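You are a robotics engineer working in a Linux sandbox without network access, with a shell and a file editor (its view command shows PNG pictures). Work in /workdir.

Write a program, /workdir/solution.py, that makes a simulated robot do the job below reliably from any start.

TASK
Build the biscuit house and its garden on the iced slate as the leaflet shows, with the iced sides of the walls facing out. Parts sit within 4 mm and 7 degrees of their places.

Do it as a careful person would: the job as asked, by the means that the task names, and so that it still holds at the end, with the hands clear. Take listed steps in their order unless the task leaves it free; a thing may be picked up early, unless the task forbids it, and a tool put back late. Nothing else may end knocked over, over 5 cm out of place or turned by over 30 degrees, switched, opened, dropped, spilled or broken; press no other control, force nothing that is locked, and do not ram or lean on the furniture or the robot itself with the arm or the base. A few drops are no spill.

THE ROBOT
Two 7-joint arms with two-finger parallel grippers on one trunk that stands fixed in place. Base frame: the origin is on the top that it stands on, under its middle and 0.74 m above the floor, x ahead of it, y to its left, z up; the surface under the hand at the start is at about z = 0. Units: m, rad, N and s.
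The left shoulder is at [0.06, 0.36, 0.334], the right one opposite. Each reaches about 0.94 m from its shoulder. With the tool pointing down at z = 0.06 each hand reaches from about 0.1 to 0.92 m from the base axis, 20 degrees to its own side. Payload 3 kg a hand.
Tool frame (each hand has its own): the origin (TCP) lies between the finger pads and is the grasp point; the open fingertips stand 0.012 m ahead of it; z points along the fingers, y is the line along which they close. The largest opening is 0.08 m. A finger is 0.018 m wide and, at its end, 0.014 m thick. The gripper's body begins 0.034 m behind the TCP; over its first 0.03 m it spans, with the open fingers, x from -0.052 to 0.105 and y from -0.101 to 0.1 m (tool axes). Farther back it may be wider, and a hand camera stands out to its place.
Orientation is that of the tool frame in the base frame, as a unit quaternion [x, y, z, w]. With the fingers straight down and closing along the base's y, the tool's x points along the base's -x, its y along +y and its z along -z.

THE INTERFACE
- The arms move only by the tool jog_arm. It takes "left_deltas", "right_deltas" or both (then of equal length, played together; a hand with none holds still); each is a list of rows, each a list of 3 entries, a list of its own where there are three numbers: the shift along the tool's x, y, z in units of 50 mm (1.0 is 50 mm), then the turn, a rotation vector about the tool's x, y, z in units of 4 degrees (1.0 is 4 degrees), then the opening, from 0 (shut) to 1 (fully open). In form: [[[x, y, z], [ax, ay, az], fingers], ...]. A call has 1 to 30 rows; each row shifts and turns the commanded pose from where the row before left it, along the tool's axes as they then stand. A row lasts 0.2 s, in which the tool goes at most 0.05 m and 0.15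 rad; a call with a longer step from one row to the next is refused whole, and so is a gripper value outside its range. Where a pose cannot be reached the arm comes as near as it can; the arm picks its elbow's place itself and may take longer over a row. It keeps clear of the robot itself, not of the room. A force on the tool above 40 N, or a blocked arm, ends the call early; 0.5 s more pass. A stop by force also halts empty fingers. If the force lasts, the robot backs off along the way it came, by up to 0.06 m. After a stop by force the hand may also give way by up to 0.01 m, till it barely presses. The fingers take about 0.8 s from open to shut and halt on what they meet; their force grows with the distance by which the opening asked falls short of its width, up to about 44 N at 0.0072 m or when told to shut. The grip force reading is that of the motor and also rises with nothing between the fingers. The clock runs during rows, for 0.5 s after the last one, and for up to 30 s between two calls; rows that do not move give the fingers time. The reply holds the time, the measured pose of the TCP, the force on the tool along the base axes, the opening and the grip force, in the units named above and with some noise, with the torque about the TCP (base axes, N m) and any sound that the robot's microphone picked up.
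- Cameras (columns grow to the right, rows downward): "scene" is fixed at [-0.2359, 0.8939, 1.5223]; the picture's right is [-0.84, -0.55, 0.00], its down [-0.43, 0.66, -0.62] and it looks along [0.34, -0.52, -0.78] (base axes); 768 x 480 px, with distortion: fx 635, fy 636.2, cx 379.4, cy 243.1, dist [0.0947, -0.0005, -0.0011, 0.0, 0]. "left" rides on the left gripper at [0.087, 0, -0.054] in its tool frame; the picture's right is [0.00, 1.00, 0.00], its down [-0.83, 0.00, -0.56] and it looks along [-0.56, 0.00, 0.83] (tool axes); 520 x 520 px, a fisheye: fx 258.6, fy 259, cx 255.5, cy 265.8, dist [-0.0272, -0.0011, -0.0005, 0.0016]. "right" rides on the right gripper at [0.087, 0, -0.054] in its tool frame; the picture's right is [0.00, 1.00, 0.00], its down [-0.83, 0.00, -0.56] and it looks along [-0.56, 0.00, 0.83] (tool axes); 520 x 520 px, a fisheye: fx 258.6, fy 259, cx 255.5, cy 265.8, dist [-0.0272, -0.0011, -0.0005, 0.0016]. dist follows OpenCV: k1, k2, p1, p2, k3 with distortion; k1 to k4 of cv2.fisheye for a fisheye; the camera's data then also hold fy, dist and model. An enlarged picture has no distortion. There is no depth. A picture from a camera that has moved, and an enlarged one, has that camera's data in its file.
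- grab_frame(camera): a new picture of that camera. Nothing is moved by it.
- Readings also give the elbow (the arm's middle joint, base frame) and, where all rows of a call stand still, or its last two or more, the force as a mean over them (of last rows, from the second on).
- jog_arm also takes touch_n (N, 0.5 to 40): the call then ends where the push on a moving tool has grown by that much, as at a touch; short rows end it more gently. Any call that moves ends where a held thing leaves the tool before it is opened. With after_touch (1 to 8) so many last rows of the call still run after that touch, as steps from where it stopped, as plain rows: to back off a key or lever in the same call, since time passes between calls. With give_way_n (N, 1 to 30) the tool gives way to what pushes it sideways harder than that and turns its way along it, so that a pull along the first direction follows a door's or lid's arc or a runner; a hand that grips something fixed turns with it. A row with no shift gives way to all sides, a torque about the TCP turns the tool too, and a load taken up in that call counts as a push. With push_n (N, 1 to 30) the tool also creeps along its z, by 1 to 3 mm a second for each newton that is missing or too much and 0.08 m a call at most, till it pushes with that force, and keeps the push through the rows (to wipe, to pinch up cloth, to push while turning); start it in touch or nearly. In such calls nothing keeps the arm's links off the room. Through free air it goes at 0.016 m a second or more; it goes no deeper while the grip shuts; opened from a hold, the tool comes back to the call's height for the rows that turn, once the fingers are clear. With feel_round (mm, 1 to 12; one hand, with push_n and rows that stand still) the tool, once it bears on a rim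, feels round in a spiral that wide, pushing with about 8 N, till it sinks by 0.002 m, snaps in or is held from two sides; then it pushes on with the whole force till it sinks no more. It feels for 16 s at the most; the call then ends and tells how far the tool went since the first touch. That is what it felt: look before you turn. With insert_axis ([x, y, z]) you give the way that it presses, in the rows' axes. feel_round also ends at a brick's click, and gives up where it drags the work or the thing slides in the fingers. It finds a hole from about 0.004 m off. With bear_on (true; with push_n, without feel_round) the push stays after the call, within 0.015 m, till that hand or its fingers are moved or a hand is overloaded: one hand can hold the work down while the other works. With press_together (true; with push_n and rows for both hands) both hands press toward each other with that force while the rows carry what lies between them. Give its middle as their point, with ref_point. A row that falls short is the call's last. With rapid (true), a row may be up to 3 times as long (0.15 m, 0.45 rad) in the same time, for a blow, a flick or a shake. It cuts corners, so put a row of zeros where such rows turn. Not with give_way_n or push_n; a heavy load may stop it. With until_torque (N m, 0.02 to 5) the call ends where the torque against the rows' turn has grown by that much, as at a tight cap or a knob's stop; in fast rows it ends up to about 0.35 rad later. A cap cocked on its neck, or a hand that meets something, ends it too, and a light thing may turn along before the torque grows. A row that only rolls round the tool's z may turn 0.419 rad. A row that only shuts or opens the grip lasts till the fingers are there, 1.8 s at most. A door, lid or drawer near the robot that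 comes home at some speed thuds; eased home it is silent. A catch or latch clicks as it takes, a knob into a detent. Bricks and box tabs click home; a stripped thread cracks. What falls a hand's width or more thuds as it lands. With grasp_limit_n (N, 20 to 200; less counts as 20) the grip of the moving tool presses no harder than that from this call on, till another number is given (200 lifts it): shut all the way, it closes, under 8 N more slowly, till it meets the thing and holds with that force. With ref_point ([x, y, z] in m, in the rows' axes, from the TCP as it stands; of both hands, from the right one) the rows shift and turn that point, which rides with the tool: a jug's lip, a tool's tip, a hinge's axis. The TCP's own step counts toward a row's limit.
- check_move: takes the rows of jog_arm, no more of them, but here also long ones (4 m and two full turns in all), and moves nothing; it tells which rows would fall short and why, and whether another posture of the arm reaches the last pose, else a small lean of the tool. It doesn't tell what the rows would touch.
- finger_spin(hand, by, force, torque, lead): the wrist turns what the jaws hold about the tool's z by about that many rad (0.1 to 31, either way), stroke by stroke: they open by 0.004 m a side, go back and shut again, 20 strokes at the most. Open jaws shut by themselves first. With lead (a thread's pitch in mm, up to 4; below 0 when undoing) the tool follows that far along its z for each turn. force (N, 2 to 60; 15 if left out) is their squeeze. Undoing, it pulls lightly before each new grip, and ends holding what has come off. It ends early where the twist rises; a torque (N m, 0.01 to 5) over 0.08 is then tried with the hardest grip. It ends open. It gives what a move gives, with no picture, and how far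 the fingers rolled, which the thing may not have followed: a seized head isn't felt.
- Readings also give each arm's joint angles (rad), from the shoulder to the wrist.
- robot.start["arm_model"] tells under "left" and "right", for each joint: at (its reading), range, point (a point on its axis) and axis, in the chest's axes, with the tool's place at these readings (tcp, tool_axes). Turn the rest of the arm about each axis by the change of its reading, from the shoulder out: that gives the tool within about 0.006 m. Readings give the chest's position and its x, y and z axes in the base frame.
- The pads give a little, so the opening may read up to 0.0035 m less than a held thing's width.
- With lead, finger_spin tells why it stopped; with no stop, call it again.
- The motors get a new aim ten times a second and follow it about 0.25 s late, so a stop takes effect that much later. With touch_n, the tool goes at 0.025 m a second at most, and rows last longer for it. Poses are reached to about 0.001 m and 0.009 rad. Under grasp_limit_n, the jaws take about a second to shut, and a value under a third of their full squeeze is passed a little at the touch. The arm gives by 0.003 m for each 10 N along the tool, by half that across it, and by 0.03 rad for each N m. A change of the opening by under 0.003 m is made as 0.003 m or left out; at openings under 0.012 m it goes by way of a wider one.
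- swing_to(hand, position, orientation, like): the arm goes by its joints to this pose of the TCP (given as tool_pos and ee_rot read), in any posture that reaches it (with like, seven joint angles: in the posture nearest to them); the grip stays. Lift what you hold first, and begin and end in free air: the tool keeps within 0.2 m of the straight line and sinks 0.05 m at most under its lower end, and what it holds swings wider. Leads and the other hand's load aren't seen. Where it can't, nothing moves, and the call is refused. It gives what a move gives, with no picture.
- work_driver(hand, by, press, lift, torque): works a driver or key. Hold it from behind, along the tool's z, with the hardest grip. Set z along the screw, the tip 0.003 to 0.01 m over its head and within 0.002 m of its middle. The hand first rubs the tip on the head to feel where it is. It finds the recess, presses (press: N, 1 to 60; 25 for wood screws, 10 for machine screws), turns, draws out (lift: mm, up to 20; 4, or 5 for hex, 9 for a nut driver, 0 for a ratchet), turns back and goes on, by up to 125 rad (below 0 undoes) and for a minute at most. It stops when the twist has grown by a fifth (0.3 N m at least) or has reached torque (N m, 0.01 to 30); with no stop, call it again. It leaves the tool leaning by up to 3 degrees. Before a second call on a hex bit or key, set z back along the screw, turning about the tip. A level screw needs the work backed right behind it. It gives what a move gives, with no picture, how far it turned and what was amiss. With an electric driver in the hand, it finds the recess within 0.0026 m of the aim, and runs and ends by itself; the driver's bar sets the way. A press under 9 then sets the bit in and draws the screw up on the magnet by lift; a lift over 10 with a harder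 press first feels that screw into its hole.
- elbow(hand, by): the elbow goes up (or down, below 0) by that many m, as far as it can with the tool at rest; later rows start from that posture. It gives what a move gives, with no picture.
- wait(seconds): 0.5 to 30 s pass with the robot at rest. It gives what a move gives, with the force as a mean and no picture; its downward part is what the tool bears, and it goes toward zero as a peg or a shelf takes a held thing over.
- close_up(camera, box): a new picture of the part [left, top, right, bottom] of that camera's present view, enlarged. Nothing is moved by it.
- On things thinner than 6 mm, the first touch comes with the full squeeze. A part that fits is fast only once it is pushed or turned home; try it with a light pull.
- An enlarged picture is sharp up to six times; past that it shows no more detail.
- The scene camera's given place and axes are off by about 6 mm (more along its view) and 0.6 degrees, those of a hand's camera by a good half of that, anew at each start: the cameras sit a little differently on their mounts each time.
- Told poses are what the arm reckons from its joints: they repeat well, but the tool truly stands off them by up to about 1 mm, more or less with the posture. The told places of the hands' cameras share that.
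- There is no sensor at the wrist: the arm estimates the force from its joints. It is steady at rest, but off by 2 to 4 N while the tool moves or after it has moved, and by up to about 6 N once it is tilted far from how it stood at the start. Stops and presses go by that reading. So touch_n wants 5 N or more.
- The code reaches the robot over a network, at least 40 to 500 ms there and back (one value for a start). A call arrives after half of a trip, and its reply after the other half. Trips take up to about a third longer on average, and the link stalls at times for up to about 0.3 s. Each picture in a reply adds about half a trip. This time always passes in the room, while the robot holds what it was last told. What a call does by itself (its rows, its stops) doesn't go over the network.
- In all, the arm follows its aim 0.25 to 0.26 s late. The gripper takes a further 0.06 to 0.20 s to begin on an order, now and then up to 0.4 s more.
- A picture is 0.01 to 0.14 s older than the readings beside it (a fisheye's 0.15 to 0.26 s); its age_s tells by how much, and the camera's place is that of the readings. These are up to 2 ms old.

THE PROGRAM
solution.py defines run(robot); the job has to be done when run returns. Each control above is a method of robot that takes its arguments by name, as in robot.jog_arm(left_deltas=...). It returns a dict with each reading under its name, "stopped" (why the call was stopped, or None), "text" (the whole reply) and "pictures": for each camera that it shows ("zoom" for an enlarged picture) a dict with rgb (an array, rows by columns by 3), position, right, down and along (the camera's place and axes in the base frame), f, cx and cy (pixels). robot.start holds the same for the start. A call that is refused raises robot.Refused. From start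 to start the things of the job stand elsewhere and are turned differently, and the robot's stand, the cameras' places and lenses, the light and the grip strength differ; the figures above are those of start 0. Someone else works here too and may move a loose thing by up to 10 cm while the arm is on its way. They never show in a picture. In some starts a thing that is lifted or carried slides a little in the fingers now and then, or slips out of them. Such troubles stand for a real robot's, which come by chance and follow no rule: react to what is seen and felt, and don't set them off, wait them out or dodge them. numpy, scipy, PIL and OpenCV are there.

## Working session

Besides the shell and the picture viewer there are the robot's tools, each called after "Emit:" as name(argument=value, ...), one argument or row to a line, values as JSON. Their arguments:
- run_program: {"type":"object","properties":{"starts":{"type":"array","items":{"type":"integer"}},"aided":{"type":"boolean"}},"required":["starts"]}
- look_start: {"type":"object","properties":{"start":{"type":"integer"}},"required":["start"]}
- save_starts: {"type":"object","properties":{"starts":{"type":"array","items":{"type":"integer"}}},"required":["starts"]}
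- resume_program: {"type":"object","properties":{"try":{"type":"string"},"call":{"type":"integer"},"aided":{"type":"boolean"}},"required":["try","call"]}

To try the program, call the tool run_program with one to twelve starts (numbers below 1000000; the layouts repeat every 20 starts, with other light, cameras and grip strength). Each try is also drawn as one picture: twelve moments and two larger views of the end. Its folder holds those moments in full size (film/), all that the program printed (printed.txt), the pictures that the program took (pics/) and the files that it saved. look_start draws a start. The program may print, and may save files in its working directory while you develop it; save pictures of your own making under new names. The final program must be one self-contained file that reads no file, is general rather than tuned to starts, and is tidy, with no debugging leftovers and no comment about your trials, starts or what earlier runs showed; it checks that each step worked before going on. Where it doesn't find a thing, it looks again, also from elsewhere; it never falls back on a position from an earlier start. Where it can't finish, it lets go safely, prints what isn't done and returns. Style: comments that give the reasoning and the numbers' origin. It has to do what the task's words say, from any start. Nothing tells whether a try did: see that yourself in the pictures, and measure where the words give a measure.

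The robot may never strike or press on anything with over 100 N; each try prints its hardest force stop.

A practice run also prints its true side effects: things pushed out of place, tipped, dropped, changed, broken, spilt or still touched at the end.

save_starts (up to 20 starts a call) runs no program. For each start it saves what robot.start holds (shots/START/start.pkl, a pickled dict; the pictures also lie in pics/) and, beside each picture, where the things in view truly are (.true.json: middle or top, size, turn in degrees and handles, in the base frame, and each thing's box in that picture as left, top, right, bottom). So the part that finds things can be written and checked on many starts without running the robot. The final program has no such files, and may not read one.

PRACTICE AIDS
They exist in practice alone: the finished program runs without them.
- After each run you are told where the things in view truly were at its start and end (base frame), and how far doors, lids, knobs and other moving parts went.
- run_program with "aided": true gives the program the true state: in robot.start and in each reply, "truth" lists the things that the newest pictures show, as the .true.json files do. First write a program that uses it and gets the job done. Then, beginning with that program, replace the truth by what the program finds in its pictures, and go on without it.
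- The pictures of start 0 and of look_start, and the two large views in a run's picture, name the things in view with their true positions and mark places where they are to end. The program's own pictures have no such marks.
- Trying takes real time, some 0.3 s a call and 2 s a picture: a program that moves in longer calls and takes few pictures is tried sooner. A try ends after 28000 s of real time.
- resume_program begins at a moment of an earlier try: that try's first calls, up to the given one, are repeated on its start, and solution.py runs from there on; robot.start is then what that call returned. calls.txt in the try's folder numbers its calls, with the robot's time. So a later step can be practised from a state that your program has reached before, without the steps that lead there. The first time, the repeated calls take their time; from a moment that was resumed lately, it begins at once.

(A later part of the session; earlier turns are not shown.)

```bash
cd /workdir && cat src/j_looking.py
```

```text
# ---------------------------------------------------------------- looking

SLATE_CORNERS = lattice([-SLATE_HALF[0], SLATE_HALF[0]], [-SLATE_HALF[1], SLATE_HALF[1]], [0, ICING_TOP])
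# The directions from which the left hand surveys its half of the bench; the right one mirrors them:
# target x and y, heading and pitch in degrees, distance.
OVERVIEW = (0.33, 0.0, -30, 78, 0.42)
BENCH_VIEWS = [(0.42, 0.27, 0, 58, 0.34), (0.36, 0.30, 90, 68, 0.36), (0.28, 0.40, -175, 72, 0.36),
               (0.38, 0.38, -80, 72, 0.36)]
GOOD_FIT, POOR_FIT = 0.33, 0.2      # see quality()
# What to expect of the slate in a view, given another one: each posture has its own error.
BETWEEN_POSTURES = [0.002, 0.002, 0.001, radians(0.15), radians(0.15), radians(0.3)]
# The pads fix a part along the line on which they close; it may slide and swivel between them.
IN_THE_FINGERS = [0.003, 0.001, 0.002, 0.02, 0.1, 0.04]


def alike(kind):
    """Until their icing has been looked at, the two gables are alike."""
    return DOOR_GABLE if kind is WINDOW_GABLE else kind


def slate_rims(slate):
    """The piped rims of grooves and sockets, which hide the foot of a part."""
    return SLATE_SOLIDS.at(slate).only(slice(1, None))


def fit_held(kind, pose, pads, own, watched, slate, solids, looseness=1.0):
    """Fits a held part and the slate together, in the holding hand's view and the other one's.
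    `slate` is as the other hand sees it. Gives the poses of both as the holding arm reckons, and
    how well the views agree with the part's."""
    spreads = np.array(BETWEEN_POSTURES + IN_THE_FINGERS)
    if kind in STARS + [TIP]:
        spreads[11] = 0.15
    elif kind.colours == "biscuit":     # gripped by its faces, it lies flat on the pads
        spreads[[9, 11]] = 0.004
    spreads[6:] *= looseness
    in_pads, hiding = inv(pads) @ pose, solids + slate_rims(slate)

    def poses(numbers):
        S, P = slate @ nudge(numbers[:6]), pads @ nudge(numbers[6:]) @ in_pads
        return S, P, slate @ inv(S) @ P

    def match(numbers, reach):
        S, P, seen = poses(numbers)
        return [match_slate(own, S, reach, solids + kind.solids.at(P)), match_part(kind, P, own, reach, hiding),
                match_part(kind, seen, watched, reach, hiding)]

    offset = inv(slate) @ fit_slate(own, slate, solids + kind.solids.at(pose))[0]
    numbers = np.r_[offset[:3, 3], rotvec_of(offset), np.zeros(6)]
    numbers[6:] = best_guess(match(numbers, 0.007)[1:], lambda six: poses(np.r_[numbers[:6], six])[1:], spreads[6:])
    for reach in (0.002, 0.0013, 0.001):
        matches = match(numbers, reach)
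        numbers = solve(lambda u: np.concatenate([softened(m.misses(T)) for m, T in zip(matches, poses(u))]),
                        spreads, numbers)
    S, P, seen = poses(numbers)
    note("  held", [(len(m.points), float(round(agreement([m], T), 2))) for m, T in zip(matches, (S, P, seen))],
         (numbers * np.array([1000] * 3 + [57.3] * 3 + [1000] * 3 + [57.3] * 3)).round(1).tolist())
    return S, P, (agreement(matches[1:2], P) + agreement(matches[2:], seen)) / 2


class Lookout:
    """Takes the pictures that tell where things are, and keeps the scene up to date."""

    def __init__(self, arms, pilot):
        self.arms, self.pilot, self.scene = arms, pilot, pilot.scene
        self.is_watched = False

    def aim(self, arm, target, heading, pitch, distance):
        """Brings the camera to see the target from about this direction (in degrees)."""
        choices = [(abs(swerve) / 60 + steeper / 12 + 12 * farther,
                    viewpoint(arm, target, radians(heading + swerve), radians(pitch + steeper), distance + farther))
                   for swerve in (0, 15, -15, 30, -30, 60, -60) for steeper in (0, 8, 16) for farther in (0, 0.05)]
        arm.open_wide()
        if not self.pilot.go_to_one_of(arm, choices):
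            return False
        arm.rest()
        return True

    def overview(self, arm):
        x, y, heading, pitch, distance = OVERVIEW
        if not self.aim(arm, np.array([x, y, 0]), heading * arm.side, pitch, distance):
            raise Trouble("the %s hand can't get over the bench" % arm.hand)
        return arm.snap()

    def bench_views(self, arm, swerve=0):
        views = []
        for x, y, heading, pitch, distance in BENCH_VIEWS:
            target = np.array([x, y * arm.side, 0])
            if self.aim(arm, target, (heading + swerve) * arm.side, pitch, distance):
                views += [arm.snap(), arm.snap(disc(target, 0.17))]
        return views

    def calibrate(self, arm):
        """Calibrates the arm's camera on the slate; gives its views of the bench. Where the
        close views don't agree, the slate was moved in between, and it starts anew."""
        for _ in range(3):
            wide = self.overview(arm)
            slate = spot_slate(wide)
            close = [arm.snap(disc(slate[:3, 3], 0.15)) for heading in (-130, -40, 50)
                     if self.aim(arm, slate[:3, 3], heading * arm.side, 76, 0.33)]
            views = [wide] + self.bench_views(arm)
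            slate = calibrate(arm.eye, close + views[:1] + views[1::2], slate)
            agreed = [agreement([match_slate(view, slate, 0.0015, Solids())], slate) for view in close]
            note("calibrated", arm.hand, np.round(agreed, 2), slate[:3, 3].round(4), round(math.degrees(yaw_of(slate)), 2))
            if len(agreed) > 1 and min(agreed) > 0.4:
                arm.eye.white, self.scene.slate = white_of(close, slate), slate
                return views
        raise Trouble("the slate was not found")

    def free_arms(self):
        return [arm for arm in self.arms if not arm.load]

    def all_bench_views(self, swerve=0):
        return [view for arm in self.free_arms() for view in self.bench_views(arm, swerve)]

    def survey(self, places, views):
        """Finds the boards and the parts for these places anew: where they were before, anywhere
        on the bench, fallen in any way, and at last with more pictures from other sides."""
        scene = self.scene
        scene.read_bench(views)
        before = [part for part in scene.parts if not part.place]
        scene.parts = [part for part in scene.parts if part.place]
        missing, found = [alike(place.kind) for place in places], []

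        def look(least, *candidates):
            for part in scene.find(missing, itertools.chain(*candidates), views, least):
                missing.remove(part.kind)
                found.append(part)

        look(GOOD_FIT, [(alike(part.kind), [slightly_turned(part.kind, part.pose)]) for part in before]
             or scene.likely_stances(missing, views))
        look(0.8 * GOOD_FIT, scene.likely_stances(missing, views), scene.fallen_stances(missing, views))
        if missing:
            views = views + self.all_bench_views(45)
            look(0.85 * POOR_FIT, scene.likely_stances(missing, views), scene.fallen_stances(missing, views),
                 [(alike(p.kind), [slightly_turned(p.kind, scene.slate @ p.pose)]) for p in places[:3]])
        redness = {part: self.face_out(part, views) for part in found if part.kind in (DOOR_GABLE, WALL)}
        gables = sorted((part for part in redness if part.kind is DOOR_GABLE), key=redness.get)
        wanted = [place.kind for place in places]
        if WINDOW_GABLE in wanted and gables and (DOOR_GABLE not in wanted or redness[gables[0]] < 0.05):
            gables[0].kind = WINDOW_GABLE

    def face_out(self, part, views):
        """Turns a biscuit's frame so that the icing is on its -y side; gives the share of red there."""
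        solids = self.scene.part_solids(part)
        shares, heights = decoration(part, views, solids)
        for side in (1, -1):
            arm = max(self.free_arms(), key=lambda arm: arm.side * part.middle[1])
            if np.ptp(shares.sum(1)) < 0.04 and self.aim(arm, part.middle, math.degrees(yaw_of(part.pose)) + 90 * side,
                                                         50, 0.26):
                views = views + [arm.snap(disc(part.middle, 0.08))]
                shares, heights = decoration(part, views, solids)
        note("icing", part.kind.name, shares.round(3).tolist(), (1000 * heights.ravel()).round(1))
        # Where it lies bare side up, the icing is underneath. A wall's windows are above its middle.
        front = np.argmax(shares.sum(1) + 0.025 * part.pose[2, 1] * np.array([0.5, -0.5]))
        part.pose = part.pose @ turn(front * pi * Z)
        if part.kind is WALL and not part.is_upright and heights[front] < 0:
            part.pose = turned(WALL, part.pose, pi * Y)
        return shares[:, 1].max()

    def confirm(self, arm, part):
        """Measures a part from just above its grasp; tells whether it is still there."""
        kind = part.kind
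        view = arm.snap(apply(part.pose, kind.mesh.points))
        solids = self.scene.part_solids(part) + kind.rack_under(part.pose)
        pose = search(kind, slightly_turned(kind, part.pose), lattice(steps(0.004, 0.002), steps(0.004, 0.002), [0]),
                      [view], solids)[1]
        tilt = 0.02 if part.is_upright else 0.1
        # The tip's ribs are too fine for that search to tell how it is turned.
        pose, agreed = max((refine(kind, guess, [view], [0.002, 0.002, 0.0005, tilt, tilt, 0.1], solids)
                            for guess in (slightly_turned(kind, pose) if kind is TIP else [pose])),
                           key=lambda fit: fit[1])
        rating = quality(kind, pose, agreed, [view], solids)
        note(" confirm", kind.name, round(rating, 2), round(agreed, 2), show(inv(part.pose) @ pose))
        keep("confirm", kind, pose, [view], solids)
        if rating > POOR_FIT:
            self.scene.lay(part, pose)
        return rating > POOR_FIT

    def post_watcher(self, arm, goal, postures):
        """Brings the other hand's camera to where it sees a part at its goal, and the slate,
        from another side than the holding hand's camera does."""
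        watcher, target = arm.other, goal.middle
        tool = arm.kinematics.forward(postures[-1])[0][0]
        own_sight = unit(target - (tool @ arm.eye.mount)[:3, 3])
        hiding = self.scene.part_solids() + self.scene.room.above(0.03) + arm.bodies(postures[-1]) + MAST
        skin = apply(goal.pose, goal.kind.skin)
        rim = apply(self.scene.slate, slate_edges(Z)[0][::8])
        choices = []
        for heading, pitch, distance in itertools.product(around(18), (22, 30, 40, 52), (0.32, 0.40, 0.50, 0.62)):
            pose = viewpoint(watcher, target, heading, radians(pitch), distance)
            camera = (pose @ watcher.eye.mount)[:3, 3]
            across = norm(np.cross(own_sight, unit(target - camera)))
            seen = (1 - hiding.hide(camera, skin).mean()) * (1 - hiding.hide(camera, rim).mean())
            cramped = 10 * max(0, 0.2 - pose[0, 3])         # beside the mast
            choices.append((5 * (1 - seen * across) + 3 * distance + abs(pitch - 30) / 100 + cramped, pose))
        watcher.open_wide()
        self.is_watched = self.pilot.go_to_one_of(watcher, choices, union(arm.bodies(joints) for joints in postures))
        note(" watcher", self.is_watched, show(inv(shift(*target)) @ shift(*watcher.pose[:3, 3])))
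        watcher.rest()

    def both_views(self, arm, part):
        """The hand's own view and the watcher's, with the slate as the watcher sees it. Where the
        other hand has found no place to watch from, the own camera stands in for it."""
        scene, watcher = self.scene, arm.other if self.is_watched else arm
        watched = watcher.snap(np.r_[apply(scene.slate, SLATE_CORNERS), apply(part.pose, part.kind.skin)])
        slate, agreed = fit_slate(watched, scene.slate, scene.part_solids(part) + part.solids)
        note("  slate", round(agreed, 2), show(inv(scene.slate) @ slate))
        if agreed < 0.35:
            keep("lost", part.kind, scene.slate, [watched], scene.part_solids(part) + part.solids)
            raise Trouble("the slate is not where it was")
        return arm.snap(), watched, slate

    def gauge(self, arm, is_known=True):
        """Measures where the part sits in the fingers, and where the slate is as this arm reckons.
        Gives both views, brought into line with that. Near its place much of the part is hidden,
        so a grasp that is known already gives way only to a fit that is clearly better."""
        part, kind = arm.load, arm.load.kind
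        part.pose, pads = arm.pose @ inv(arm.grasp), arm.pose @ shift(z=PAD_MIDDLE)
        own, watched, seen_slate = self.both_views(arm, part)
        solids = self.scene.part_solids()

        def fit(guess, looseness, best=(None, None, -1)):
            new = fit_held(kind, guess, pads, own, watched, seen_slate, solids, looseness)
            return new if new[2] > best[2] + 0.07 else best

        best = fit(part.pose, 0.25 if is_known else 1)
        if is_known and best[2] < 0.85:
            best = fit(part.pose, 1, best)
        if best[2] < 0.65:
            # It may have slid, swivelled between the pads or, as a star, turned round its axis.
            poses = [pads @ turn(radians(a) * Y) @ inv(pads) @ part.pose @ turn(radians(b) * Z)
                     for a in range(-30, 31, 6) for b in ((-15, 0, 15, 30) if kind in STARS else (0,))]
            shifts = lattice(steps(0.009, 0.003), [0], np.arange(-0.006, 0.016, 0.003)) @ pads[:3, :3].T
            best = fit(search(kind, poses, shifts, [own, watched], solids + slate_rims(seen_slate))[1], 1, best)
        slate, pose, agreed = best
        if agreed < 0.35 and arm.squeeze < FIRM:
            arm.lose()
        watched.told = slate @ inv(seen_slate) @ watched.told
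        keep("gauge", kind, pose, [own, watched], solids + slate_rims(slate))
        self.scene.set_slate(slate)
        if agreed > 0.3:
            part.pose, arm.grasp = pose, inv(pose) @ arm.pose
        return [own, watched]

    def offered(self, giver):
        """The pose of the part in this hand as the other arm sees and reckons it, and that arm's view."""
        kind, view = giver.load.kind, giver.other.snap()
        pose, agreed = refine(kind, giver.pose @ inv(giver.grasp), [view], [0.003] * 3 + [0.015] * 3, Solids())
        note(" offered", round(agreed, 2), show(giver.grasp @ inv(giver.pose) @ pose))
        keep("offered", kind, pose, [view], Solids())
        return pose, view

    def gauge_aloft(self, arm):
        """Measures a biscuit that is held by its edges, which shows its face to the hand's own camera."""
        view = arm.snap()
        pose, agreed = refine(arm.load.kind, arm.pose @ inv(arm.grasp), [view], [0.003, 0.002, 0.002, 0.1, 0.15, 0.15],
                              Solids(), frame=arm.pose @ shift(z=PAD_END))
        note(" aloft", round(agreed, 2), show(arm.grasp @ inv(arm.pose) @ pose))
        keep("aloft", arm.load.kind, pose, [view], Solids())
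        if agreed > 0.4:
            arm.grasp = inv(pose) @ arm.pose

    def is_upside_down(self, arm):
        """Has the other hand look under the wall in this one, for the height of its windows."""
        pose = arm.pose @ inv(arm.grasp)
        self.aim(arm.other, apply(pose, WALL.middle), math.degrees(math.atan2(pose[1, 1], pose[0, 1])), 15, 0.28)
        pose, view = self.offered(arm)
        note(" underneath", decoration(Part(WALL, pose), [view], Solids()))
        return decoration(Part(WALL, pose), [view], Solids())[1][0] < 0

    def remeasure(self, part, place, views):
        """Fits a part at its place; tells whether it is there. Much of it is hidden there, so the fit
        starts from what the place allows: in a slot, a part can only lean."""
        kind, solids = part.kind, self.scene.part_solids(part) + slate_rims(self.scene.slate)
        seat = min((self.scene.slate @ place.pose @ turn(angle * Z) for angle in kind.turns),
                   key=lambda pose: apart(pose, part.pose)[1])
        spreads = [0.001, 0.0005, 0.0007, 0.04, 0.02, 0.01] if place.is_slot else [0.0015, 0.0015, 0.001, 0.02, 0.02, 0.08]
        pose, agreed = refine(kind, seat, views, spreads, solids, frame=seat @ shift(z=0.005))
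        if agreed < 0.8:
            loose = refine(kind, part.pose, views, [0.005] * 3 + [0.1, 0.1, 0.25], solids)
            note("  loose", round(agreed, 2), round(loose[1], 2), show(inv(seat) @ loose[0]))
            pose, agreed = loose if loose[1] > agreed + 0.15 else (pose, agreed)
        note(" remeasure", kind.name, round(agreed, 2), show(inv(seat) @ pose))
        keep("remeasure%d" % (1000 * place.pose[0, 3]), kind, pose, views, solids)
        if agreed > 0.4:
            part.pose = pose
        return agreed > 0.4

    def inspect(self, arm, part, place):
        """Measures a part that this hand has just let go of; tells whether it is there."""
        own, watched, slate = self.both_views(arm, part)
        watched.told = self.scene.slate @ inv(slate) @ watched.told
        return self.remeasure(part, place, [own, watched])

    def slate_views(self):
        """Close views of the slate from several sides, all brought into line with its pose in the
        scene. If they don't show it where it was, it is looked for from above."""
        scene, arms = self.scene, self.free_arms()
        for _ in range(3):
            fits, corners = [], apply(scene.slate, np.r_[SLATE_CORNERS, SLATE_CORNERS * [0.8, 0.8, 8]])
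            for arm, heading in itertools.product(arms, (-130, -40, 30)[:4 - len(arms)]):
                if self.aim(arm, apply(scene.slate, 0.04 * Z), heading * arm.side, 52, 0.33):
                    view = arm.snap(corners)
                    fits.append((view, *fit_slate(view, scene.slate, scene.part_solids())))
            note(" slate views", [round(fit[2], 2) for fit in fits])
            fits = [fit for fit in fits if fit[2] > 0.5]
            if len(fits) > 1:
                scene.set_slate(planar(*np.mean([fit[1][:2, 3] for fit in fits], 0), 0, yaw_of(fits[0][1])))
                for view, slate, _ in fits:
                    view.told = scene.slate @ inv(slate) @ view.told
                return [fit[0] for fit in fits]
            view = self.overview(arms[0])
            scene.set_slate(spot_slate(view))
            scene.set_slate(fit_slate(view, scene.slate, scene.part_solids())[0])
        raise Trouble("the slate was not found")
```

```bash
cd /workdir && cat src/e_arm.py dev/hooks.py dev/lib.py dev/lg.py dev/mk.sh dev/p12.py
```

```text
# ---------------------------------------------------------------- the robot's controls

ROW_SHIFT, ROW_TURN = 0.05, radians(4)      # the units of jog_arm's rows
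FAST, SLOW, CREEP = 0.03, 0.004, 0.001      # m per row of 0.2 s
GUARD = 7.0         # N; the force reading wanders by up to 4 N while the arm moves
GRIP_FORCE = 20     # N; the lowest limit there is, as everything here is food
NO_LIMIT = 200      # only without a limit do the jaws go straight to the opening asked
FIRM = 4.0          # N; under this, the motor's reading does not tell whether something is held


class Arm:
    """One arm's state and its moves. Moves are made relative to the measured pose, which takes
    out the offset of about 1 mm between the commanded pose and the reached one."""

    def __init__(self, hand, robot, arms):
        self.hand, self.robot, self.arms = hand, robot, arms
        self.kinematics = Kinematics(hand, robot.start)
        self.side = np.sign(self.kinematics.shoulder[1])
        self.read(robot.start)
        self.eye = Eye(robot.start["pictures"][hand], self.pose)
        self.opening = min(self.gap, MAX_GAP)
        self.load = None        # the part in the fingers
        self.grasp = None       # the tool's pose in that part's frame
        self.hold = None        # the fingers' gap and force when they took it

    @property
    def other(self):
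        return self.arms[OTHER[self.hand]]

    def read(self, reply):
        if self.hand + "_tool_pos" in reply:
            self.pose = shift(*reply[self.hand + "_tool_pos"])
            self.pose[:3, :3] = Rotation.from_quat(reply[self.hand + "_ee_rot"]).as_matrix()
            self.joints = np.array(reply[self.hand + "_joint angles"], float)
            self.gap = float(reply[self.hand + "_finger_gap"])
            self.squeeze = float(reply[self.hand + "_finger_force"])

    def call(self, control, **arguments):
        reply = getattr(self.robot, control)(**arguments)
        for arm in self.arms.values():
            arm.read(reply)
        for arm in self.arms.values():
            if arm.load and (arm.is_slack() or "left the tool" in (reply.get("stopped") or "")):
                arm.lose()
        return reply

    def is_slack(self):
        """Whether the fingers have lost their hold. A star that turns in them gets thinner, but not by half."""
        gap, squeeze = self.hold
        return self.gap < gap / 2 or squeeze > FIRM and self.squeeze < FIRM / 5

    def lose(self):
        name, self.load = self.load.kind.name, None
        raise Trouble("the %s slipped out of the fingers" % name)

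    def bodies(self, joints=None):
        """Hand and links as solids; a link's sphere becomes a cube a little smaller than it."""
        tools, spheres = self.kinematics.forward(self.joints if joints is None else joints)
        links = Solids([shift(*c) for c in spheres[0]], np.outer(0.9 * RADII, np.ones(3)), 0 * RADII)
        return (HAND_BODY + fingers(self.gap)).at(tools[0]) + links

    def rows(self, poses, pace):
        """Rows along straight pieces through these poses; a turn counts with a lever of 0.1 m."""
        rows, last = [], self.pose
        for start, end in zip([self.pose] + poses, poses):
            length, angle = apart(start, end)
            count = math.ceil(max(length / pace, angle / min(10 * pace, 0.14), 1e-6))
            for i in range(1, count + 1):
                pose = blend(start, end, i / count)
                step, last = inv(last) @ pose, pose
                rows.append([(step[:3, 3] / ROW_SHIFT).tolist(), (rotvec_of(step) / ROW_TURN).tolist(),
                             self.opening / MAX_GAP])
        return rows

    def move(self, *poses, pace=FAST, guard=None):
        """Goes through the poses; tells whether it got to the last one without being stopped."""
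        rows = self.rows(list(poses), pace)
        options = {"touch_n": guard} if guard else {}
        for first in range(0, len(rows), 30):
            reply = self.call("jog_arm", **{self.hand + "_deltas": rows[first:first + 30]}, **options)
            if reply["stopped"]:
                note("stopped", self.hand, reply["stopped"], np.round(self.pose[:3, 3] - poses[-1][:3, 3], 4))
                if "on something" in reply["stopped"]:
                    raise Trouble("the %s arm leant on something" % self.hand)
                return False
        length, angle = apart(self.pose, poses[-1])
        return length < 0.006 and angle < radians(3)

    def settle(self, pose, within=0.0004):
        """Removes what is left of the error. The joints stick and slip by about 0.3 mm, so a whole
        correction would overshoot."""
        for _ in range(3):
            if is_within(apart(self.pose, pose), (within, radians(0.35))):
                break
            self.move(blend(self.pose, pose, 0.7), pace=SLOW)

    def feel_in(self):
        """Presses a jammed part down in a spiral of 2 mm, until it finds its slot and is home."""
        still = [[0, 0, 0], [0, 0, 0], self.opening / MAX_GAP]
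        reply = self.call("jog_arm", **{self.hand + "_deltas": [still] * 2}, push_n=6, feel_round=2,
                          insert_axis=(-self.pose[2, :3]).tolist())
        note("  felt", reply["text"].splitlines()[-2:])

    def swing(self, joints):
        """Goes to a posture by the joints; gives False if the robot finds no way there."""
        pose, before = self.kinematics.forward(joints)[0][0], self.joints
        try:
            reply = self.call("swing_to", hand=self.hand, position=pose[:3, 3].tolist(), like=joints.tolist(),
                              orientation=Rotation.from_matrix(pose[:3, :3]).as_quat().tolist())
        except self.robot.Refused as refusal:
            note("refused", refusal, self.hand, self.joints, joints, self.other.joints)
            return False
        if reply["stopped"]:
            back = np.clip(before - self.joints, -0.08, 0.08)
            self.move(self.kinematics.forward(self.joints + back)[0][0])
            raise Trouble("the %s arm was stopped on its way" % self.hand)
        return True

    def rest(self):
        """Arm and fingers still creep by up to 1 mm for half a second after a move."""
        self.call("wait", seconds=0.5)

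    def set_fingers(self, opening):
        self.opening = float(np.clip(opening, 0, MAX_GAP))
        still = [[0, 0, 0], [0, 0, 0], self.opening / MAX_GAP]
        self.call("jog_arm", **{self.hand + "_deltas": [still] * 4}, grasp_limit_n=NO_LIMIT if opening else GRIP_FORCE)

    def set_exactly(self, opening):
        """Sets a small opening to about 0.2 mm, in free air. The jaws move by whole millimetres, but
        a stroke of over 40 mm ends anywhere within half a millimetre, so that is repeated until it
        suits. The gap reads in steps of up to 0.4 mm, so it is read at several openings."""
        for i in range(40):
            self.set_fingers(MAX_GAP - 0.001 * (i % 5))
            misses = []
            for wider in (0.004, 0.011, 0.007, 0):
                self.set_fingers(opening + wider)
                misses.append(self.gap - self.opening)
                if abs(np.mean(misses)) > 0.00006 + 0.00001 * i + 0.00025 / len(misses):
                    break
            else:
                note("  exact", i, np.round(1000 * np.array(misses), 2))
                return

    def pinch(self, openings):
        """Closes the fingers to each of these openings in turn; they make no steps under 3 mm."""
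        for opening in openings:
            if self.opening < opening + 0.003:
                self.set_fingers(self.opening + 0.003)
            self.set_fingers(opening)
            note("  pinch", opening, self.gap, self.squeeze)

    def open_wide(self):
        """Takes the fingers out of the middle of the camera's picture."""
        if self.opening < MAX_GAP:
            self.set_fingers(MAX_GAP)

    def snap(self, points=None):
        """A picture, enlarged to these points unless they fill most of the fisheye anyway."""
        box = None if points is None else self.eye.box_round(points, self.pose)
        if box is None or box[2] - box[0] > 360:
            picture = self.call("grab_frame", camera=self.hand)["pictures"][self.hand]
        else:
            picture = self.call("close_up", camera=self.hand, box=box)["pictures"]["zoom"]
        own_hand = (PALM + fingers(self.gap)).at(self.pose)
        return View(picture, self.eye, own_hand + self.bodies().beyond(self.pose[:3, 3], 0.25) + MAST
                    + self.other.bodies())


# ---- development hooks
import pickle,time,traceback,os
np.set_printoptions(precision=4,suppress=True,linewidth=200)
LOG=open('log.txt','w');CALLS=[0];T0=time.time();CLOCK=[0]
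os.makedirs('k',exist_ok=True)
TROUBLES=[0]
def note(*w):
    TROUBLES[0]+=w[0]=='TROUBLE'
    print('%4d'%CALLS[0],*w,file=LOG,flush=True)
def show(T): return '['+' '.join('%.1f'%v for v in np.r_[T[:3,3]*1000,np.degrees(rotvec_of(T))])+']'
def freeze(v): return {k:x for k,x in v.__dict__.items() if k not in('open_pixels','colour_odds')}|{'lens':v.lens.__dict__,'eye':{k:x for k,x in v.eye.__dict__.items() if k!='lens'},'robot_bodies':v.robot_bodies.__dict__,'rgb':cv2.imencode('.png',v.rgb)[1]}
def keep(tag,kind,pose,views,solids):
    pickle.dump((tag,kind.name,pose,[freeze(v) for v in views],solids.__dict__),open('k/%04d_%s_%s.pkl'%(CALLS[0],tag,kind.name.replace(' ','')),'wb'))
TRACE=open('trace.txt','w')
USUAL=('head pan','clock','left_','right_','chest','stops so far','left joints allow','right joints allow')
CAP=[7500];MAXT=[4]
class Cap(BaseException): pass
_call=Arm.call
def call(self,control,**a):
    CALLS[0]+=1
    if time.time()-T0>CAP[0] or TROUBLES[0]>MAXT[0]: raise Cap()
    try: r=_call(self,control,**a)
    except Trouble:
        note('SLIP at',control,self.hand,show(self.pose),'other',show(self.other.pose),'clock',CLOCK[0]);raise
    CLOCK[0]=r.get('clock',CLOCK[0])
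    odd=[l for l in r['text'].splitlines() if not l.startswith(USUAL)]
    print(CALLS[0],CLOCK[0],round(time.time()-T0),control,self.hand,show(self.pose),self.joints,a.get('like') and np.array(a['like']),self.gap,r.get(self.hand+'_ft_force'),odd if control not in('close_up','grab_frame') else '',file=TRACE,flush=True)
    if control not in('close_up','grab_frame','check_move') and odd: note('   !!',control,self.hand,' | '.join(odd)[:330],'F',r.get(self.hand+'_ft_force'),'gap',self.gap)
    return r
Arm.call=call
_read=Scene.read_bench
def read_bench(self,views):
    keep('survey',WALL,self.slate,views,self.part_solids());_read(self,views)
Scene.read_bench=read_bench
def all_places(b): return b.places
def dump_state(b):
    s=b.scene;P=all_places(b)
    pickle.dump(dict(eyes=[(a.eye.correction,a.eye.white) for a in b.arms],slate=s.slate,boards=s.boards,racks=s.racks.__dict__,room=s.room.__dict__,area=s.area,joints=[a.joints for a in b.arms],
        parts=[(p.kind.name,p.pose,P.index(p.place) if p.place in P else None) for p in s.parts],done=[p.part is not None for p in P]),open('k/%04d_state.pkl'%CALLS[0],'wb'))
def load_state(b,f):
    d=pickle.load(open(f,'rb'));s=b.scene;P=all_places(b);K={p.kind.name:p.kind for p in P}
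    for a,e in zip(b.arms,d['eyes']):a.eye.correction,a.eye.white=e
    s.left_edge=.57;s.slate,s.boards,s.area=d['slate'],d['boards'],d['area'];s.racks=Solids();s.racks.__dict__.update(d['racks']);s.room=Solids();s.room.__dict__.update(d['room'])
    s.parts=[]
    for p,x in zip(P,d['done']):p.part=x or None
    for n,T,i in d['parts']:
        p=Part(K[n],T);s.parts.append(p)
        if i is not None:p.place=P[i];P[i].part=p;P[i].is_done=True
    return d
_fill=Builder.fill
def fill(self,place):
    dump_state(self);note('== FILL',place.kind.name,'clock',CLOCK[0],'real',round(time.time()-T0));return _fill(self,place)
Builder.fill=fill
def layout(robot):
    return min(range(20),key=lambda n:norm(np.subtract(pickle.load(open('/workdir/shots/%d/start.pkl'%n,'rb'))['left_tool_pos'],robot.start['left_tool_pos'])))
_run=run
def run(robot):
    note('cwd',os.getcwd(),'layout',int(os.getcwd().split('start')[-1].split('_')[0])%20)
    try:_run(robot)
    except Cap: note('CAP');print('dev cap')
    except Exception: note(traceback.format_exc());print(traceback.format_exc()[-600:])
    note('END real',round(time.time()-T0),'cpu',round(time.process_time()),'MB',__import__('resource').getrusage(0).ru_maxrss//1000)
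import glob,pickle,json,os,sys,time,types
import numpy as np
np.set_printoptions(precision=4,suppress=True,linewidth=170)
for _f in sorted(glob.glob('/workdir/src/*.py')): exec(compile(open(_f).read(),_f,'exec'),globals())
def start_of(n): return pickle.load(open(f'/workdir/shots/{n%20}/start.pkl','rb'))
def truth(n):
    al={}
    for f in glob.glob(f'/workdir/shots/{n%20}/pics/*.true.json'):
        for x in json.load(open(f))['things']: al[(x['name'],tuple(x['centre']))]=x
    return list(al.values())
def thaw(d,eye):
    v=View.__new__(View);v.__dict__.update(d);l=Lens.__new__(Lens);l.__dict__.update(d['lens']);v.lens=l
    b=Solids();b.__dict__.update(d['robot_bodies']);v.robot_bodies=b;v.eye=eye;return v
def load_survey(d):
    eyes={};out=[]
    for h,t,v in pickle.load(open(d+'/views.pkl','rb')):
        if h not in eyes:
            e=Eye.__new__(Eye);e.mount=inv(v['tool'])@v['told'];e.correction=np.eye(4);e.white=np.ones(3,np.float32);eyes[h]=e
        w=thaw(v,eyes[h]);w.lens.centre=w.lens.centre+(0 if w.lens.bend is None else np.array(FISHEYE_OFFSET));w.tag=t;w.hand=h;out.append(w)
    return out,eyes
SURVEYS=sorted(glob.glob('/workdir/runs/009_start*')+glob.glob('/workdir/runs/010_start*'))
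def num(d): return int(d.split('start')[-1].split('_')[0].split('/')[0])
def save(ims,cols=None,f='/workdir/pics/m.png'):
    ims=[np.uint8(np.clip(i,0,255)) for i in ims];ims=[np.dstack([i]*3) if i.ndim==2 else i for i in ims]
    cols=cols or len(ims);h=max(i.shape[0] for i in ims);w=max(i.shape[1] for i in ims)
    m=np.zeros((h*((len(ims)+cols-1)//cols),w*cols,3),np.uint8)
    for k,i in enumerate(ims):m[k//cols*h:k//cols*h+i.shape[0],k%cols*w:k%cols*w+i.shape[1]]=i
    cv2.imwrite(f,m[...,::-1])
def six(T): return np.r_[T[:3,3]*1000,np.degrees(rotvec_of(T))].round(2)
KINDS={'door gable':DOOR_GABLE,'round window gable':WINDOW_GABLE,'biscuit wall':WALL,'biscuit roof':ROOF,'wafer roll':ROLL,'chocolate stick':STICK,'large star biscuit':STARS[0],'medium star biscuit':STARS[1],'small star biscuit':STARS[2],'tiny star biscuit':STARS[3],'meringue tip':TIP,'sugar snowman':SNOWMAN,'biscuit fence':FENCE}
def true_parts(n):
    out=[]
    for x in truth(n):
        if x['name'] in KINDS:
            k=KINDS[x['name']];y=radians(x['yaw']+(90 if k is ROLL else 0));z=x['centre'][2]-x['size'][2]/2
            out.append((k,planar(*x['centre'][:2],z,y),x))
    return out
def calibrated(d):
    f=d+'/cal.pkl';vs,eyes=load_survey(d)
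    if not os.path.exists(f):
        r={}
        for h in HANDS:
            mine=[v for v in vs if v.hand==h]
            s=calibrate(eyes[h],[v for v in mine if v.tag in('mid','calz','b0','b1','b3')],spot_slate(mine[0]));r[h]=(eyes[h].correction,s)
        pickle.dump(r,open(f,'wb'))
    r=pickle.load(open(f,'rb'))
    for h in HANDS:
        eyes[h].correction=r[h][0];g=np.array([(x,y,ICING_TOP) for x in np.arange(.03,.06,.004) for y in np.arange(-.03,.08,.004)])
        eyes[h].white=white_of([v for v in vs if v.hand==h and v.tag=='calz'],r[h][1])
    return vs,eyes,r['left'][1]
def mask(v,k,T):
    m=np.zeros(v.rgb.shape[:2],np.uint8)
    for f in k.mesh.faces: cv2.fillPoly(m,[np.int32(v.project(apply(T,f))*8)],1,shift=3)
    return m

PAL={'biscuit':(200,80,0),'wafer':(255,255,0),'chocolate':(120,0,200),'green':(0,220,0),'meringue':(0,255,255),'sugar':(255,255,255),'red':(255,0,0),'board':(110,110,110),'table':(60,60,60)}
def classes(v): return sum(v.likeness(k)[...,None]*np.float32(c) for k,c in PAL.items())

def overlay(v,k,T,size=260,solids=Solids(),rad=None):
    c=v.project(apply(T,k.middle));r=(rad or k.radius*1.25)/v.pixel_size(apply(T,k.middle));sc=size/(2*r)
    M=np.float32([[sc,0,size/2-sc*c[0]],[0,sc,size/2-sc*c[1]]]);im=cv2.warpAffine(v.rgb,M,(size,size),flags=cv2.INTER_CUBIC)
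    m=match_part(k,T,v,.001,solids);P=outline(k,T,v)[0]
    for p in v.project(apply(T,P)): cv2.circle(im,tuple(np.int32((M@np.r_[p,1])*8).tolist()),6,(0,0,255),-1,shift=3)
    for p,e in zip((m.pixels+m.peaks[:,None]*m.normals)[m.found],m.misses(T)): cv2.circle(im,tuple(np.int32((M@np.r_[p,1])*8).tolist()),6,(0,255,0) if abs(e)<2.5 else (255,0,0),-1,shift=3)
    return im[::-1,::-1].copy()

class FakeRobot:
    def __init__(s,n): s.start=start_of(n)
def true_scene(n):
    T={x['name']:x for x in truth(n)};sc=Scene([])
    sc.left_edge=.57;g=T["door gable"];s=T['chocolate stick'];sl=T['iced slate']
    G=planar(*g['centre'][:2],0,radians(g['yaw']+90));S=planar(*s['centre'][:2],0,radians(s['yaw']+90))
    sc.boards=[G@shift(-.036,-.052),S@shift(-.1,.095)];sc.slate=planar(*sl['centre'][:2],0,radians(sl['yaw']))
    sc.room=furniture(max(b[0,3] for b in sc.boards)+.14,-.58 if g['centre'][1]<.33 else -.53 if n==15 else -.48)+box(1.2,1.2,(-.1,0))
    for k,P,x in true_parts(n):
        if k is ROOF:P[2,3]=.018
        if k is TIP and x['tilt']>45:P=shift(*x['centre'])@turn(-1.02*Z)@ALONG_X@shift(*-k.middle)
        sc.parts.append(Part(k,P));sc.racks+=k.rack.at(P)
    have=[p.kind for p in sc.parts]
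    for k,P in((TIP,S@shift(-.09,0,.01)),(SNOWMAN,G@shift(-.135,-.13,.01)),(STARS[3],S@shift(-.18,0,.01))):
        if k not in have and sc.part_solids().distance(P[:3,3]+.005*Z)>.02:sc.parts.append(Part(k,P))
    return sc

ALLK={k.name:k for k in KINDS.values()}
def kept(run,call,tag=''):
    f=sorted(glob.glob('/workdir/runs/%s*/k/%04d_%s*.pkl'%(run,call,tag)))[0]
    tag,name,pose,vs,sol=pickle.load(open(f,'rb'));out=[]
    for d in vs:
        e=Eye.__new__(Eye);e.__dict__.update(d['eye']);v=thaw(d,e);v.rgb=cv2.imdecode(d['rgb'],1);out.append(v)
    S=Solids();S.__dict__.update(sol);return ALLK[name],pose,out,S
def dots(im,M,px,col,r=6):
    for p in px:
        if abs(p).max()<3000: cv2.circle(im,tuple(np.int32((M@np.r_[p,1])*8).tolist()),r,col,-1,shift=3)
def rect(half,z,mid=(0,0),n=40):
    t=np.linspace(-1,1,n);o=np.ones(n);return np.c_[np.r_[np.c_[t,o],np.c_[t,-o],np.c_[o,t],np.c_[-o,t]]*half+mid,np.full(4*n,z)]
def crop(v,c,rad,size):
    p=v.project(c);r=rad/v.pixel_size(c);sc=size/(2*r);M=np.float32([[sc,0,size/2-sc*p[0]],[0,sc,size/2-sc*p[1]]])
    return cv2.warpAffine(v.rgb,M,(size,size),flags=cv2.INTER_CUBIC),M
def ov(run,call,tag='',size=520,rad=None):
    k,T,vs,S=kept(run,call,tag);return [overlay(v,k,T,size,S,rad) for v in vs]
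def ovs(run,call,slate=None,tag='',size=520,rad=None):
    k,T,vs,S=kept(run,call,tag);out=[]
    for v in vs:
        im=overlay(v,k,T,size,S,rad)[::-1,::-1].copy()
        if slate is not None:
            _,M=crop(v,apply(T,k.middle),rad or k.radius*1.25,size)
            m=match_slate(v,slate,.0007,S.only(S.poses[:,2,3]>.03)+k.solids.at(T));P=apply(slate,slate_edges(apply(inv(slate),v.position))[0])
            dots(im,M,v.project(P),(255,0,255));e=np.abs(m.misses(slate))<2;mp=(m.pixels+m.peaks[:,None]*m.normals)[m.found];dots(im,M,mp[e],(0,255,255));dots(im,M,mp[~e],(255,128,0))
        out.append(im[::-1,::-1])
    return out
def state(run,call=None):
    fs=sorted(glob.glob('/workdir/runs/%s*/k/*_state.pkl'%run));f=fs[-1] if call is None else [x for x in fs if int(x.split('/')[-1][:4])<=call][-1]
    return pickle.load(open(f,'rb'))
class KinRobot:
    class Refused(Exception): pass
    def __init__(s,n): s.start=start_of(n);s.swings=[]
def builder(run,call,n=None):
    d=state(run,call);b=Builder(KinRobot(num(run) if n is None else n));s=b.scene;P=[p for st in b.steps for p in st];K={p.kind.name:p.kind for p in P}
    for a,e,q in zip(b.arms,d['eyes'],d['joints']):a.eye.correction,a.eye.white=e;a.joints=q;a.pose=a.kinematics.forward(q)[0][0]
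    s.left_edge=.57;s.slate,s.boards,s.area=d['slate'],d['boards'],d['area'];s.racks=Solids();s.racks.__dict__.update(d['racks']);s.room=Solids();s.room.__dict__.update(d['room'])
    for p,x in zip(P,d['done']):p.part=x or None
    for nm,T,i in d['parts']:
        p=Part(K[nm],T);s.parts.append(p)
        if i is not None:p.place=P[i];P[i].part=p;P[i].is_done=True
    return b,P
def swing_stats(a,q0,q1):
    Q=np.linspace(q0,q1,25);t,sp=a.kinematics.forward(Q);o=a.other.bodies()
    skin=COARSE_BODY_SKIN@np.swapaxes(t[:,:3,:3],1,2)+t[:,None,:3,3]
    def c(S): return min(S.distance(skin).min(),(S.distance(sp[:,MOVING_LINKS])-RADII[MOVING_LINKS]).min())
    p=t[:,:3,3];return np.array([c(o),c(MAST),a.kinematics.self_clearance(t,sp).min(),norm(p-np.linspace(p[0],p[-1],25),axis=1).max(),min(p[0,2],p[-1,2])-p[:,2].min(),a.kinematics.slack(q1),np.abs(q1-q0).max()])
import re
def at_call(run,call):
    """Builder with the scene of the last fill and the joints at this call."""
    b,P=builder(run,call);A={a.hand:a for a in b.arms}
    for l in open('/workdir/runs/%s/trace.txt'%run):
        w=l.split()
        if int(w[0])>call:break
        a=A[w[4]];a.joints=np.array(re.findall(r'\[([^\]]*)\]',l)[1].split(),float);a.pose=a.kinematics.forward(a.joints)[0][0]
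    return b,P
def parts_of(arm,q,S):
    t,sp=arm.kinematics.forward(q);skin=COARSE_BODY_SKIN@np.swapaxes(t[:,:3,:3],1,2)+t[:,None,:3,3]
    return np.round([S.distance(skin).min(),(S.distance(sp[:,MOVING_LINKS])-RADII[MOVING_LINKS]).min()],3)
import sys,re,glob
f=glob.glob('/workdir/runs/%s_start%s/log.txt'%tuple(sys.argv[1].split(':')))[0]
a,b=(int(x) for x in sys.argv[2:4]) if len(sys.argv)>3 else (0,99999)
drop=sys.argv[4] if len(sys.argv)>4 else ' fit |  slate |icing|felt|^ *\\d+ stopped'
last=None;n=0
for l in open(f):
    m=re.match(r' *(\d+) ',l)
    if m and not a<=int(m[1])<=b: continue
    if re.search(drop,l): continue
    if '!!' in l:
        l=re.sub(r'head pan, ?tilt: \[.*?\]( \| )?','',l)
        l=re.sub(r"(left|right) joints allow a turn about the tool's z of: \[.*?\]( \| )?",'',l)
        if re.search(r'(left|right) +F ',l): continue
        l=re.sub(r'; the commanded pose.*?(?= F |$)','',l).replace('the force on the tool changed by as much as was asked','touch').replace('jog_arm ','')
        l=re.sub(r'stopped in (row \d+) \(\w+ hand\)',r'\1',l)
    l=re.sub(r' +',' ',l.rstrip()).replace(', ',',').replace('-0.0,','0,').replace('0.0,','0,')
    k=l.split(' ',2)[-1] if l.startswith(' ') else l.split(' ',1)[-1]
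    if k==last: n+=1;continue
    if n: print('   x%d'%(n+1))
    last=k;n=0;print(l[:230])
cd /workdir && cat src/*.py dev/hooks.py $1 > solution.py && python -c "import ast;ast.parse(open('solution.py').read())" && python -m pyflakes solution.py 2>/dev/null | grep -v redefinition | head

MAXT[0]=7;CAP[0]=6600
N=int(os.getcwd().split('start')[-1].split('_')[0]);RNG=np.random.default_rng(N)
DROPS={80:[0,7],81:[1,13],82:[2,4],84:[3,6],85:[0,12],86:[2],87:[1,15],88:[3,7],89:[2,5],97:[1,9]}.get(N,[])
_deliver=Builder.deliver
def deliver(self,plan,place):
    i=self.places.index(place)
    if i in DROPS:
        DROPS.remove(i);arm=plan.arm;self.lift(arm)
        d=self.scene.slate[:2,3]-arm.pose[:2,3];d=unit(d)*min(norm(d),RNG.uniform(.04,.25))+RNG.uniform(-.02,.02,2)
        T=shift(*d)@arm.pose@turn(.12*X*RNG.choice([-1,1]))
        self.pilot.go(arm.other,PARKING[1]);arm.move(T)
        arm.load=None;arm.set_fingers(arm.gap+.03);note('DROP',place.kind.name,show(arm.pose));raise Trouble('released')
    return _deliver(self,plan,place)
Builder.deliver=deliver
```

```bash
cd /workdir && cat src/h_paths.py && python dev/lg.py 030:82 0 9999 | grep -E "FILL|TROUBLE|STAGE|DRAG|SLIP|DROP|PLAN|END" | cut -c1-150 | tail -32
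```

```text
# ---------------------------------------------------------------- ways through the room

TRAVEL_HEIGHT = 0.24    # the finished house is 0.12 high, and a gable hangs 0.08 under the TCP
LOW_TRAVEL_HEIGHT = 0.16    # where the arm can't go straight up that far
OPTICAL_AXIS = radians(56)      # below the horizon, with the fingers straight down
# Postures of either arm that hold its hand about 0.43 high, ever farther out at its side of the bench.
PARKING = np.array([(-0.5, -0.8, 0, 2.6, 0, 1.3, 0), (-1.1, -0.3, 0, 2.1, 0, 1.3, 0), (-1.7, 0.2, 0, 1.5, 0, 1.4, 0)])
ARM_ROOM = 0.03         # between the two arms; the robot itself stops them at about 0.015


def viewpoint(arm, target, heading, pitch, distance):
    """The tool's pose that shows the target from this direction, leaning as little as it can."""
    lean = np.clip(0.0, pitch - OPTICAL_AXIS - radians(22), pitch - OPTICAL_AXIS + radians(8))
    T = tool_down(heading, lean)
    sight = math.cos(pitch) * level(heading) - math.sin(pitch) * Z
    T[:3, 3] = target - distance * sight - T[:3, :3] @ arm.eye.mount[:3, 3]
    return T


def at_travel_height(pose):
    return raised(pose, max(0.0, TRAVEL_HEIGHT - pose[2, 3]))


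def shortfall(value, wanted):
    """0 where the value is as wanted, rising to 1 where it is nil."""
    return np.clip(1 - value / wanted, 0, None) ** 2


def posture_chain(arm, poses, solids, other):
    """The best postures for straight moves through these poses, as (cost, postures), or None.
    `other` are the other arm's bodies.

    During such moves the arm keeps near its present posture, so the first one decides them all.
    """
    kinematics = arm.kinematics
    starts = kinematics.postures(poses[0])
    chain = kinematics.follow(starts[kinematics.slack(starts) > 0.07][::2], poses)
    if not len(chain):
        return None
    flat = chain.reshape(-1, 7)
    tools, spheres = kinematics.forward(flat)
    own = kinematics.self_clearance(tools, spheres) - 0.03      # the robot itself stops at about 0.025
    links = (solids.distance(spheres[:, MOVING_LINKS]) - RADII[MOVING_LINKS]).min(1) - 0.01
    room = clearance(arm, flat, other.near(poses[-1][:3, 3], 0.45), with_load=False) - ARM_ROOM
    cost = (flat ** 2 @ [0.04, 0, 0.12, 0, 0.15, 0, 0] + shortfall(kinematics.slack(flat), 0.35)
            + 2 * shortfall(np.array([own, links, room]), 0.04).sum(0))
    cost[(own < 0) | (links < 0) | (room < 0)] = np.inf
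    cost = cost.reshape(chain.shape[:2]).max(1) + 0.02 * norm(chain[:, 0] - arm.joints, axis=1)
    return (cost.min(), chain[cost.argmin()]) if np.isfinite(cost.min()) else None


def clearance(arm, joints, solids, with_load=True):
    """How far hand, load and links stay from the solids, for each posture."""
    tools, spheres = arm.kinematics.forward(joints)
    skin = np.r_[COARSE_BODY_SKIN, finger_skin(round(arm.gap, 2), 0.05)]
    if arm.load and with_load:
        skin = np.r_[skin, apply(inv(arm.grasp), arm.load.kind.skin[::3])]
    points = skin @ np.swapaxes(tools[:, :3, :3], 1, 2) + tools[:, None, :3, 3]
    return np.minimum(solids.distance(points).min(1),
                      (solids.distance(spheres[:, MOVING_LINKS]) - RADII[MOVING_LINKS]).min(1))


def route(arm, goal, solids):
    """Postures that lead to the goal on straight lines between the joint angles, or None.
    Random trees grow from both ends, mostly by way of the folded arm, until they meet; then the way
    is shortened. The hand stays low and keeps pointing down: high over its shoulder, the robot
    would choose quite another posture than the one asked for."""
    kinematics, chance, ends = arm.kinematics, np.random.default_rng(0), np.array([arm.joints, goal])

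    def margins(line):
        tools, spheres = kinematics.forward(line)
        return np.c_[clearance(arm, line, solids), kinematics.self_clearance(tools, spheres),
                     tools[:, 2, 3], -tools[:, 2, 3], -tools[:, 2, 2]]

    least = np.minimum([0.03, 0.03, TRAVEL_HEIGHT - 0.05, -0.56, 0.5],
                       margins(ends).min(0) - [0.004, 0.004, 0.05, 0.03, 0.3])

    def advance(a, b):
        """The farthest that the arm gets from a towards b, less a margin where it is blocked."""
        line = np.linspace(a, b, int(norm(b - a) / 0.1) + 3)
        blocked = (margins(line) < least).any(1)
        return line[max(0, blocked.argmax() - 2)] if blocked.any() else b

    def grow(tree, aim):
        branch = min(tree, key=lambda way: norm(way[-1] - aim))
        tree.append(branch + [advance(branch[-1], aim)])
        return tree[-1]

    trees = [[arm.joints]], [[goal]]
    for i in range(150):
        aim = ends[0] + chance.uniform(size=7) * (ends[1] - ends[0])
        aim[1:6] += chance.uniform() * (PARKING[0] - aim)[1:6]
        aim += min(0.2 + i / 100, 0.8) * chance.normal(size=7) * [1, 0.5, 0.7, 0.5, 0.5, 0.5, 1]
        first = grow(trees[i % 2], np.clip(aim, kinematics.low + 0.2, kinematics.high - 0.2)) if i else trees[0][0]
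        second = grow(trees[1 - i % 2], first[-1])
        if second[-1] is first[-1]:
            way, short = (first + second[-2::-1])[::(-1) ** i], []
            while len(way) > 1:
                way = way[next((k for k in range(len(way) - 1, 1, -1) if advance(way[0], way[k]) is way[k]), 1):]
                short.append(way[0])
            return short
    return None


def is_direct(arm, start, end):
    """Whether swing_to has no reason to leave this line in joint space: the tool must keep within
    0.2 m of the straight way and sink less than 0.05 m."""
    path = arm.kinematics.forward(np.linspace(start, end, 11))[0][:, :3, 3]
    bow = norm(path - np.linspace(path[0], path[-1], 11), axis=1).max()
    return bow < 0.12 and path[:, 2].min() > min(path[0, 2], path[-1, 2]) - 0.03


def swing_along(arm, end, retries=2):
    """Follows a line in joint space, in halves where it is not direct or the robot refuses it.
    Gives up where the arm lands in another posture, from which the line may not be free."""
    start = arm.joints
    if is_direct(arm, start, end):
        if arm.swing(end):
            return np.abs(arm.joints - end).max() < 0.25
        retries -= 1
    return retries >= 0 and swing_along(arm, (start + end) / 2, retries) and swing_along(arm, end, retries)


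class Pilot:
    """Brings the arms from one place to another, clear of the scene and of each other."""

    def __init__(self, scene):
        self.scene = scene

    def go(self, arm, goal):
        self.rise(arm)
        other = arm.other.bodies()
        for _ in range(3 if clearance(arm, goal, other)[0] > 0.7 * ARM_ROOM else 0):
            # The shoulder's housing may have to turn close by the other hand.
            before, fixed = arm.joints, self.scene.solids() + MAST
            postures = route(arm, goal, fixed + other) or route(arm, goal, fixed + other.grown(-0.012))
            if postures and all(swing_along(arm, end) for end in postures):
                return True
            if np.allclose(arm.joints, before, atol=0.02):
                break
        note("no route", arm.hand)
        return False

    def rise(self, arm):
        """Takes a low hand straight up; to the full height only if its posture allows that."""
        top, height = at_travel_height(arm.pose), arm.pose[2, 3]
        if height < TRAVEL_HEIGHT - 0.04 and len(arm.kinematics.follow(arm.joints[None], [arm.pose, top])):
            arm.move(top)
        elif height < LOW_TRAVEL_HEIGHT - 0.01:
            arm.move(raised(arm.pose, LOW_TRAVEL_HEIGHT - height))

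    def make_room(self, arm, postures, wanted):
        """Parks the other arm as far out as it takes to leave this much room round these postures."""
        other = arm.other
        rooms = [clearance(arm, postures, other.bodies(q)).min(initial=wanted) for q in [other.joints, *PARKING]]
        for room, parking in sorted(zip(rooms[1:], PARKING), key=lambda option: -option[0]):
            if room < rooms[0] + 0.005 or self.go(other, parking):
                return

    def visit(self, arm, postures):
        """Goes to the first posture, with room made for all of them. Where the way there is blocked,
        more room is made, and at last the arm starts anew from its own side."""
        self.rise(arm)
        self.make_room(arm, np.r_[postures, np.linspace(arm.joints, postures[0], 8)[2:]], 0.07)
        if self.go(arm, postures[0]):
            return True
        self.go(arm, PARKING[0])
        self.make_room(arm, np.r_[postures, np.linspace(arm.joints, postures[0], 8)[2:]], 0.15)
        return self.go(arm, postures[0])

    def go_to_one_of(self, arm, choices, keep_clear=None):
        """Goes to the best of these (cost, pose) pairs. The other arm makes room, unless the
        room that it needs is given."""
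        solids, options = self.scene.solids() + MAST, []
        for cost, pose in sorted(choices, key=lambda choice: choice[0]):
            if len(options) > 1 and options[0][0] < cost + 0.1:
                break
            other = keep_clear or arm.other.bodies(PARKING[-1])
            chain = posture_chain(arm, [pose], solids, other)
            if chain and clearance(arm, chain[1], solids + other)[0] > 0.04:
                options = sorted(options + [(cost + chain[0], chain[1])], key=lambda option: option[0])
        return any(self.go(arm, postures[0]) if keep_clear else self.visit(arm, postures)
                   for _, postures in options[:4])
 261 PLAN wall left 0.19 [-0.0 0.0 49.5 -0.0 180.0 0.0]
 294 == FILL wall clock 480.0 real 647
 365 == FILL roof clock 609.6 real 807
 365 PLAN roof right 0.44 [-0.9 0.0 22.4 0.0 165.0 -0.0]
 384 DROP roof [387.8 -258.1 239.7 -115.8 117.2 8.0]
 384 TROUBLE released
 464 == FILL roof clock 772.6 real 983
 464 PLAN roof right 0.56 [0.6 -0.6 22.4 -63.5 -153.3 -8.4]
 504 == FILL roof clock 839.3 real 1061
 504 PLAN roof left 0.84 [-0.9 -0.0 22.4 0.0 165.0 -0.0]
 519 == FILL roof clock 876.1 real 1106
 519 PLAN roof left 1.2 [0.9 -0.0 22.4 0.0 -165.0 0.0]
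 581 == FILL wafer roll clock 975.8 real 1205
 611 == FILL wafer roll clock 1038.8 real 1262
 611 PLAN wafer roll left 1.54 [-1.4 0.0 18.4 173.9 -0.0 46.6]
 659 == FILL chocolate stick clock 1110.2 real 1338
 659 PLAN chocolate stick right 0.1 [0.0 -0.0 61.5 -155.9 90.0 0.0]
 693 == FILL large star clock 1160.1 real 1404
 693 TROUBLE no large star was found
 745 == FILL large star clock 1238.8 real 1484
 745 STAGE small star right 2.48 [0.27 0.16 0.01] [0.9 -1.5 16.9 -76.4 -132.3 -20.5]
 764 == FILL large star clock 1305.9 real 1589
 764 STAGE medium star right 2.13 [ 0.27 -0.44 0.01] [1.1 -1.9 17.0 -71.6 -124.0 -26.1]
 784 == FILL large star clock 1371.7 real 1693
 784 TROUBLE no grasp suits the large star
 832 == FILL large star clock 1468.6 real 1833
 832 TROUBLE no grasp suits the large star
 878 == FILL large star clock 1560.5 real 1966
 878 TROUBLE no grasp suits the large star
 924 == FILL large star clock 1651.9 real 2102
 924 TROUBLE no grasp suits the large star
 925 END real 2149 cpu 488 MB 461
```

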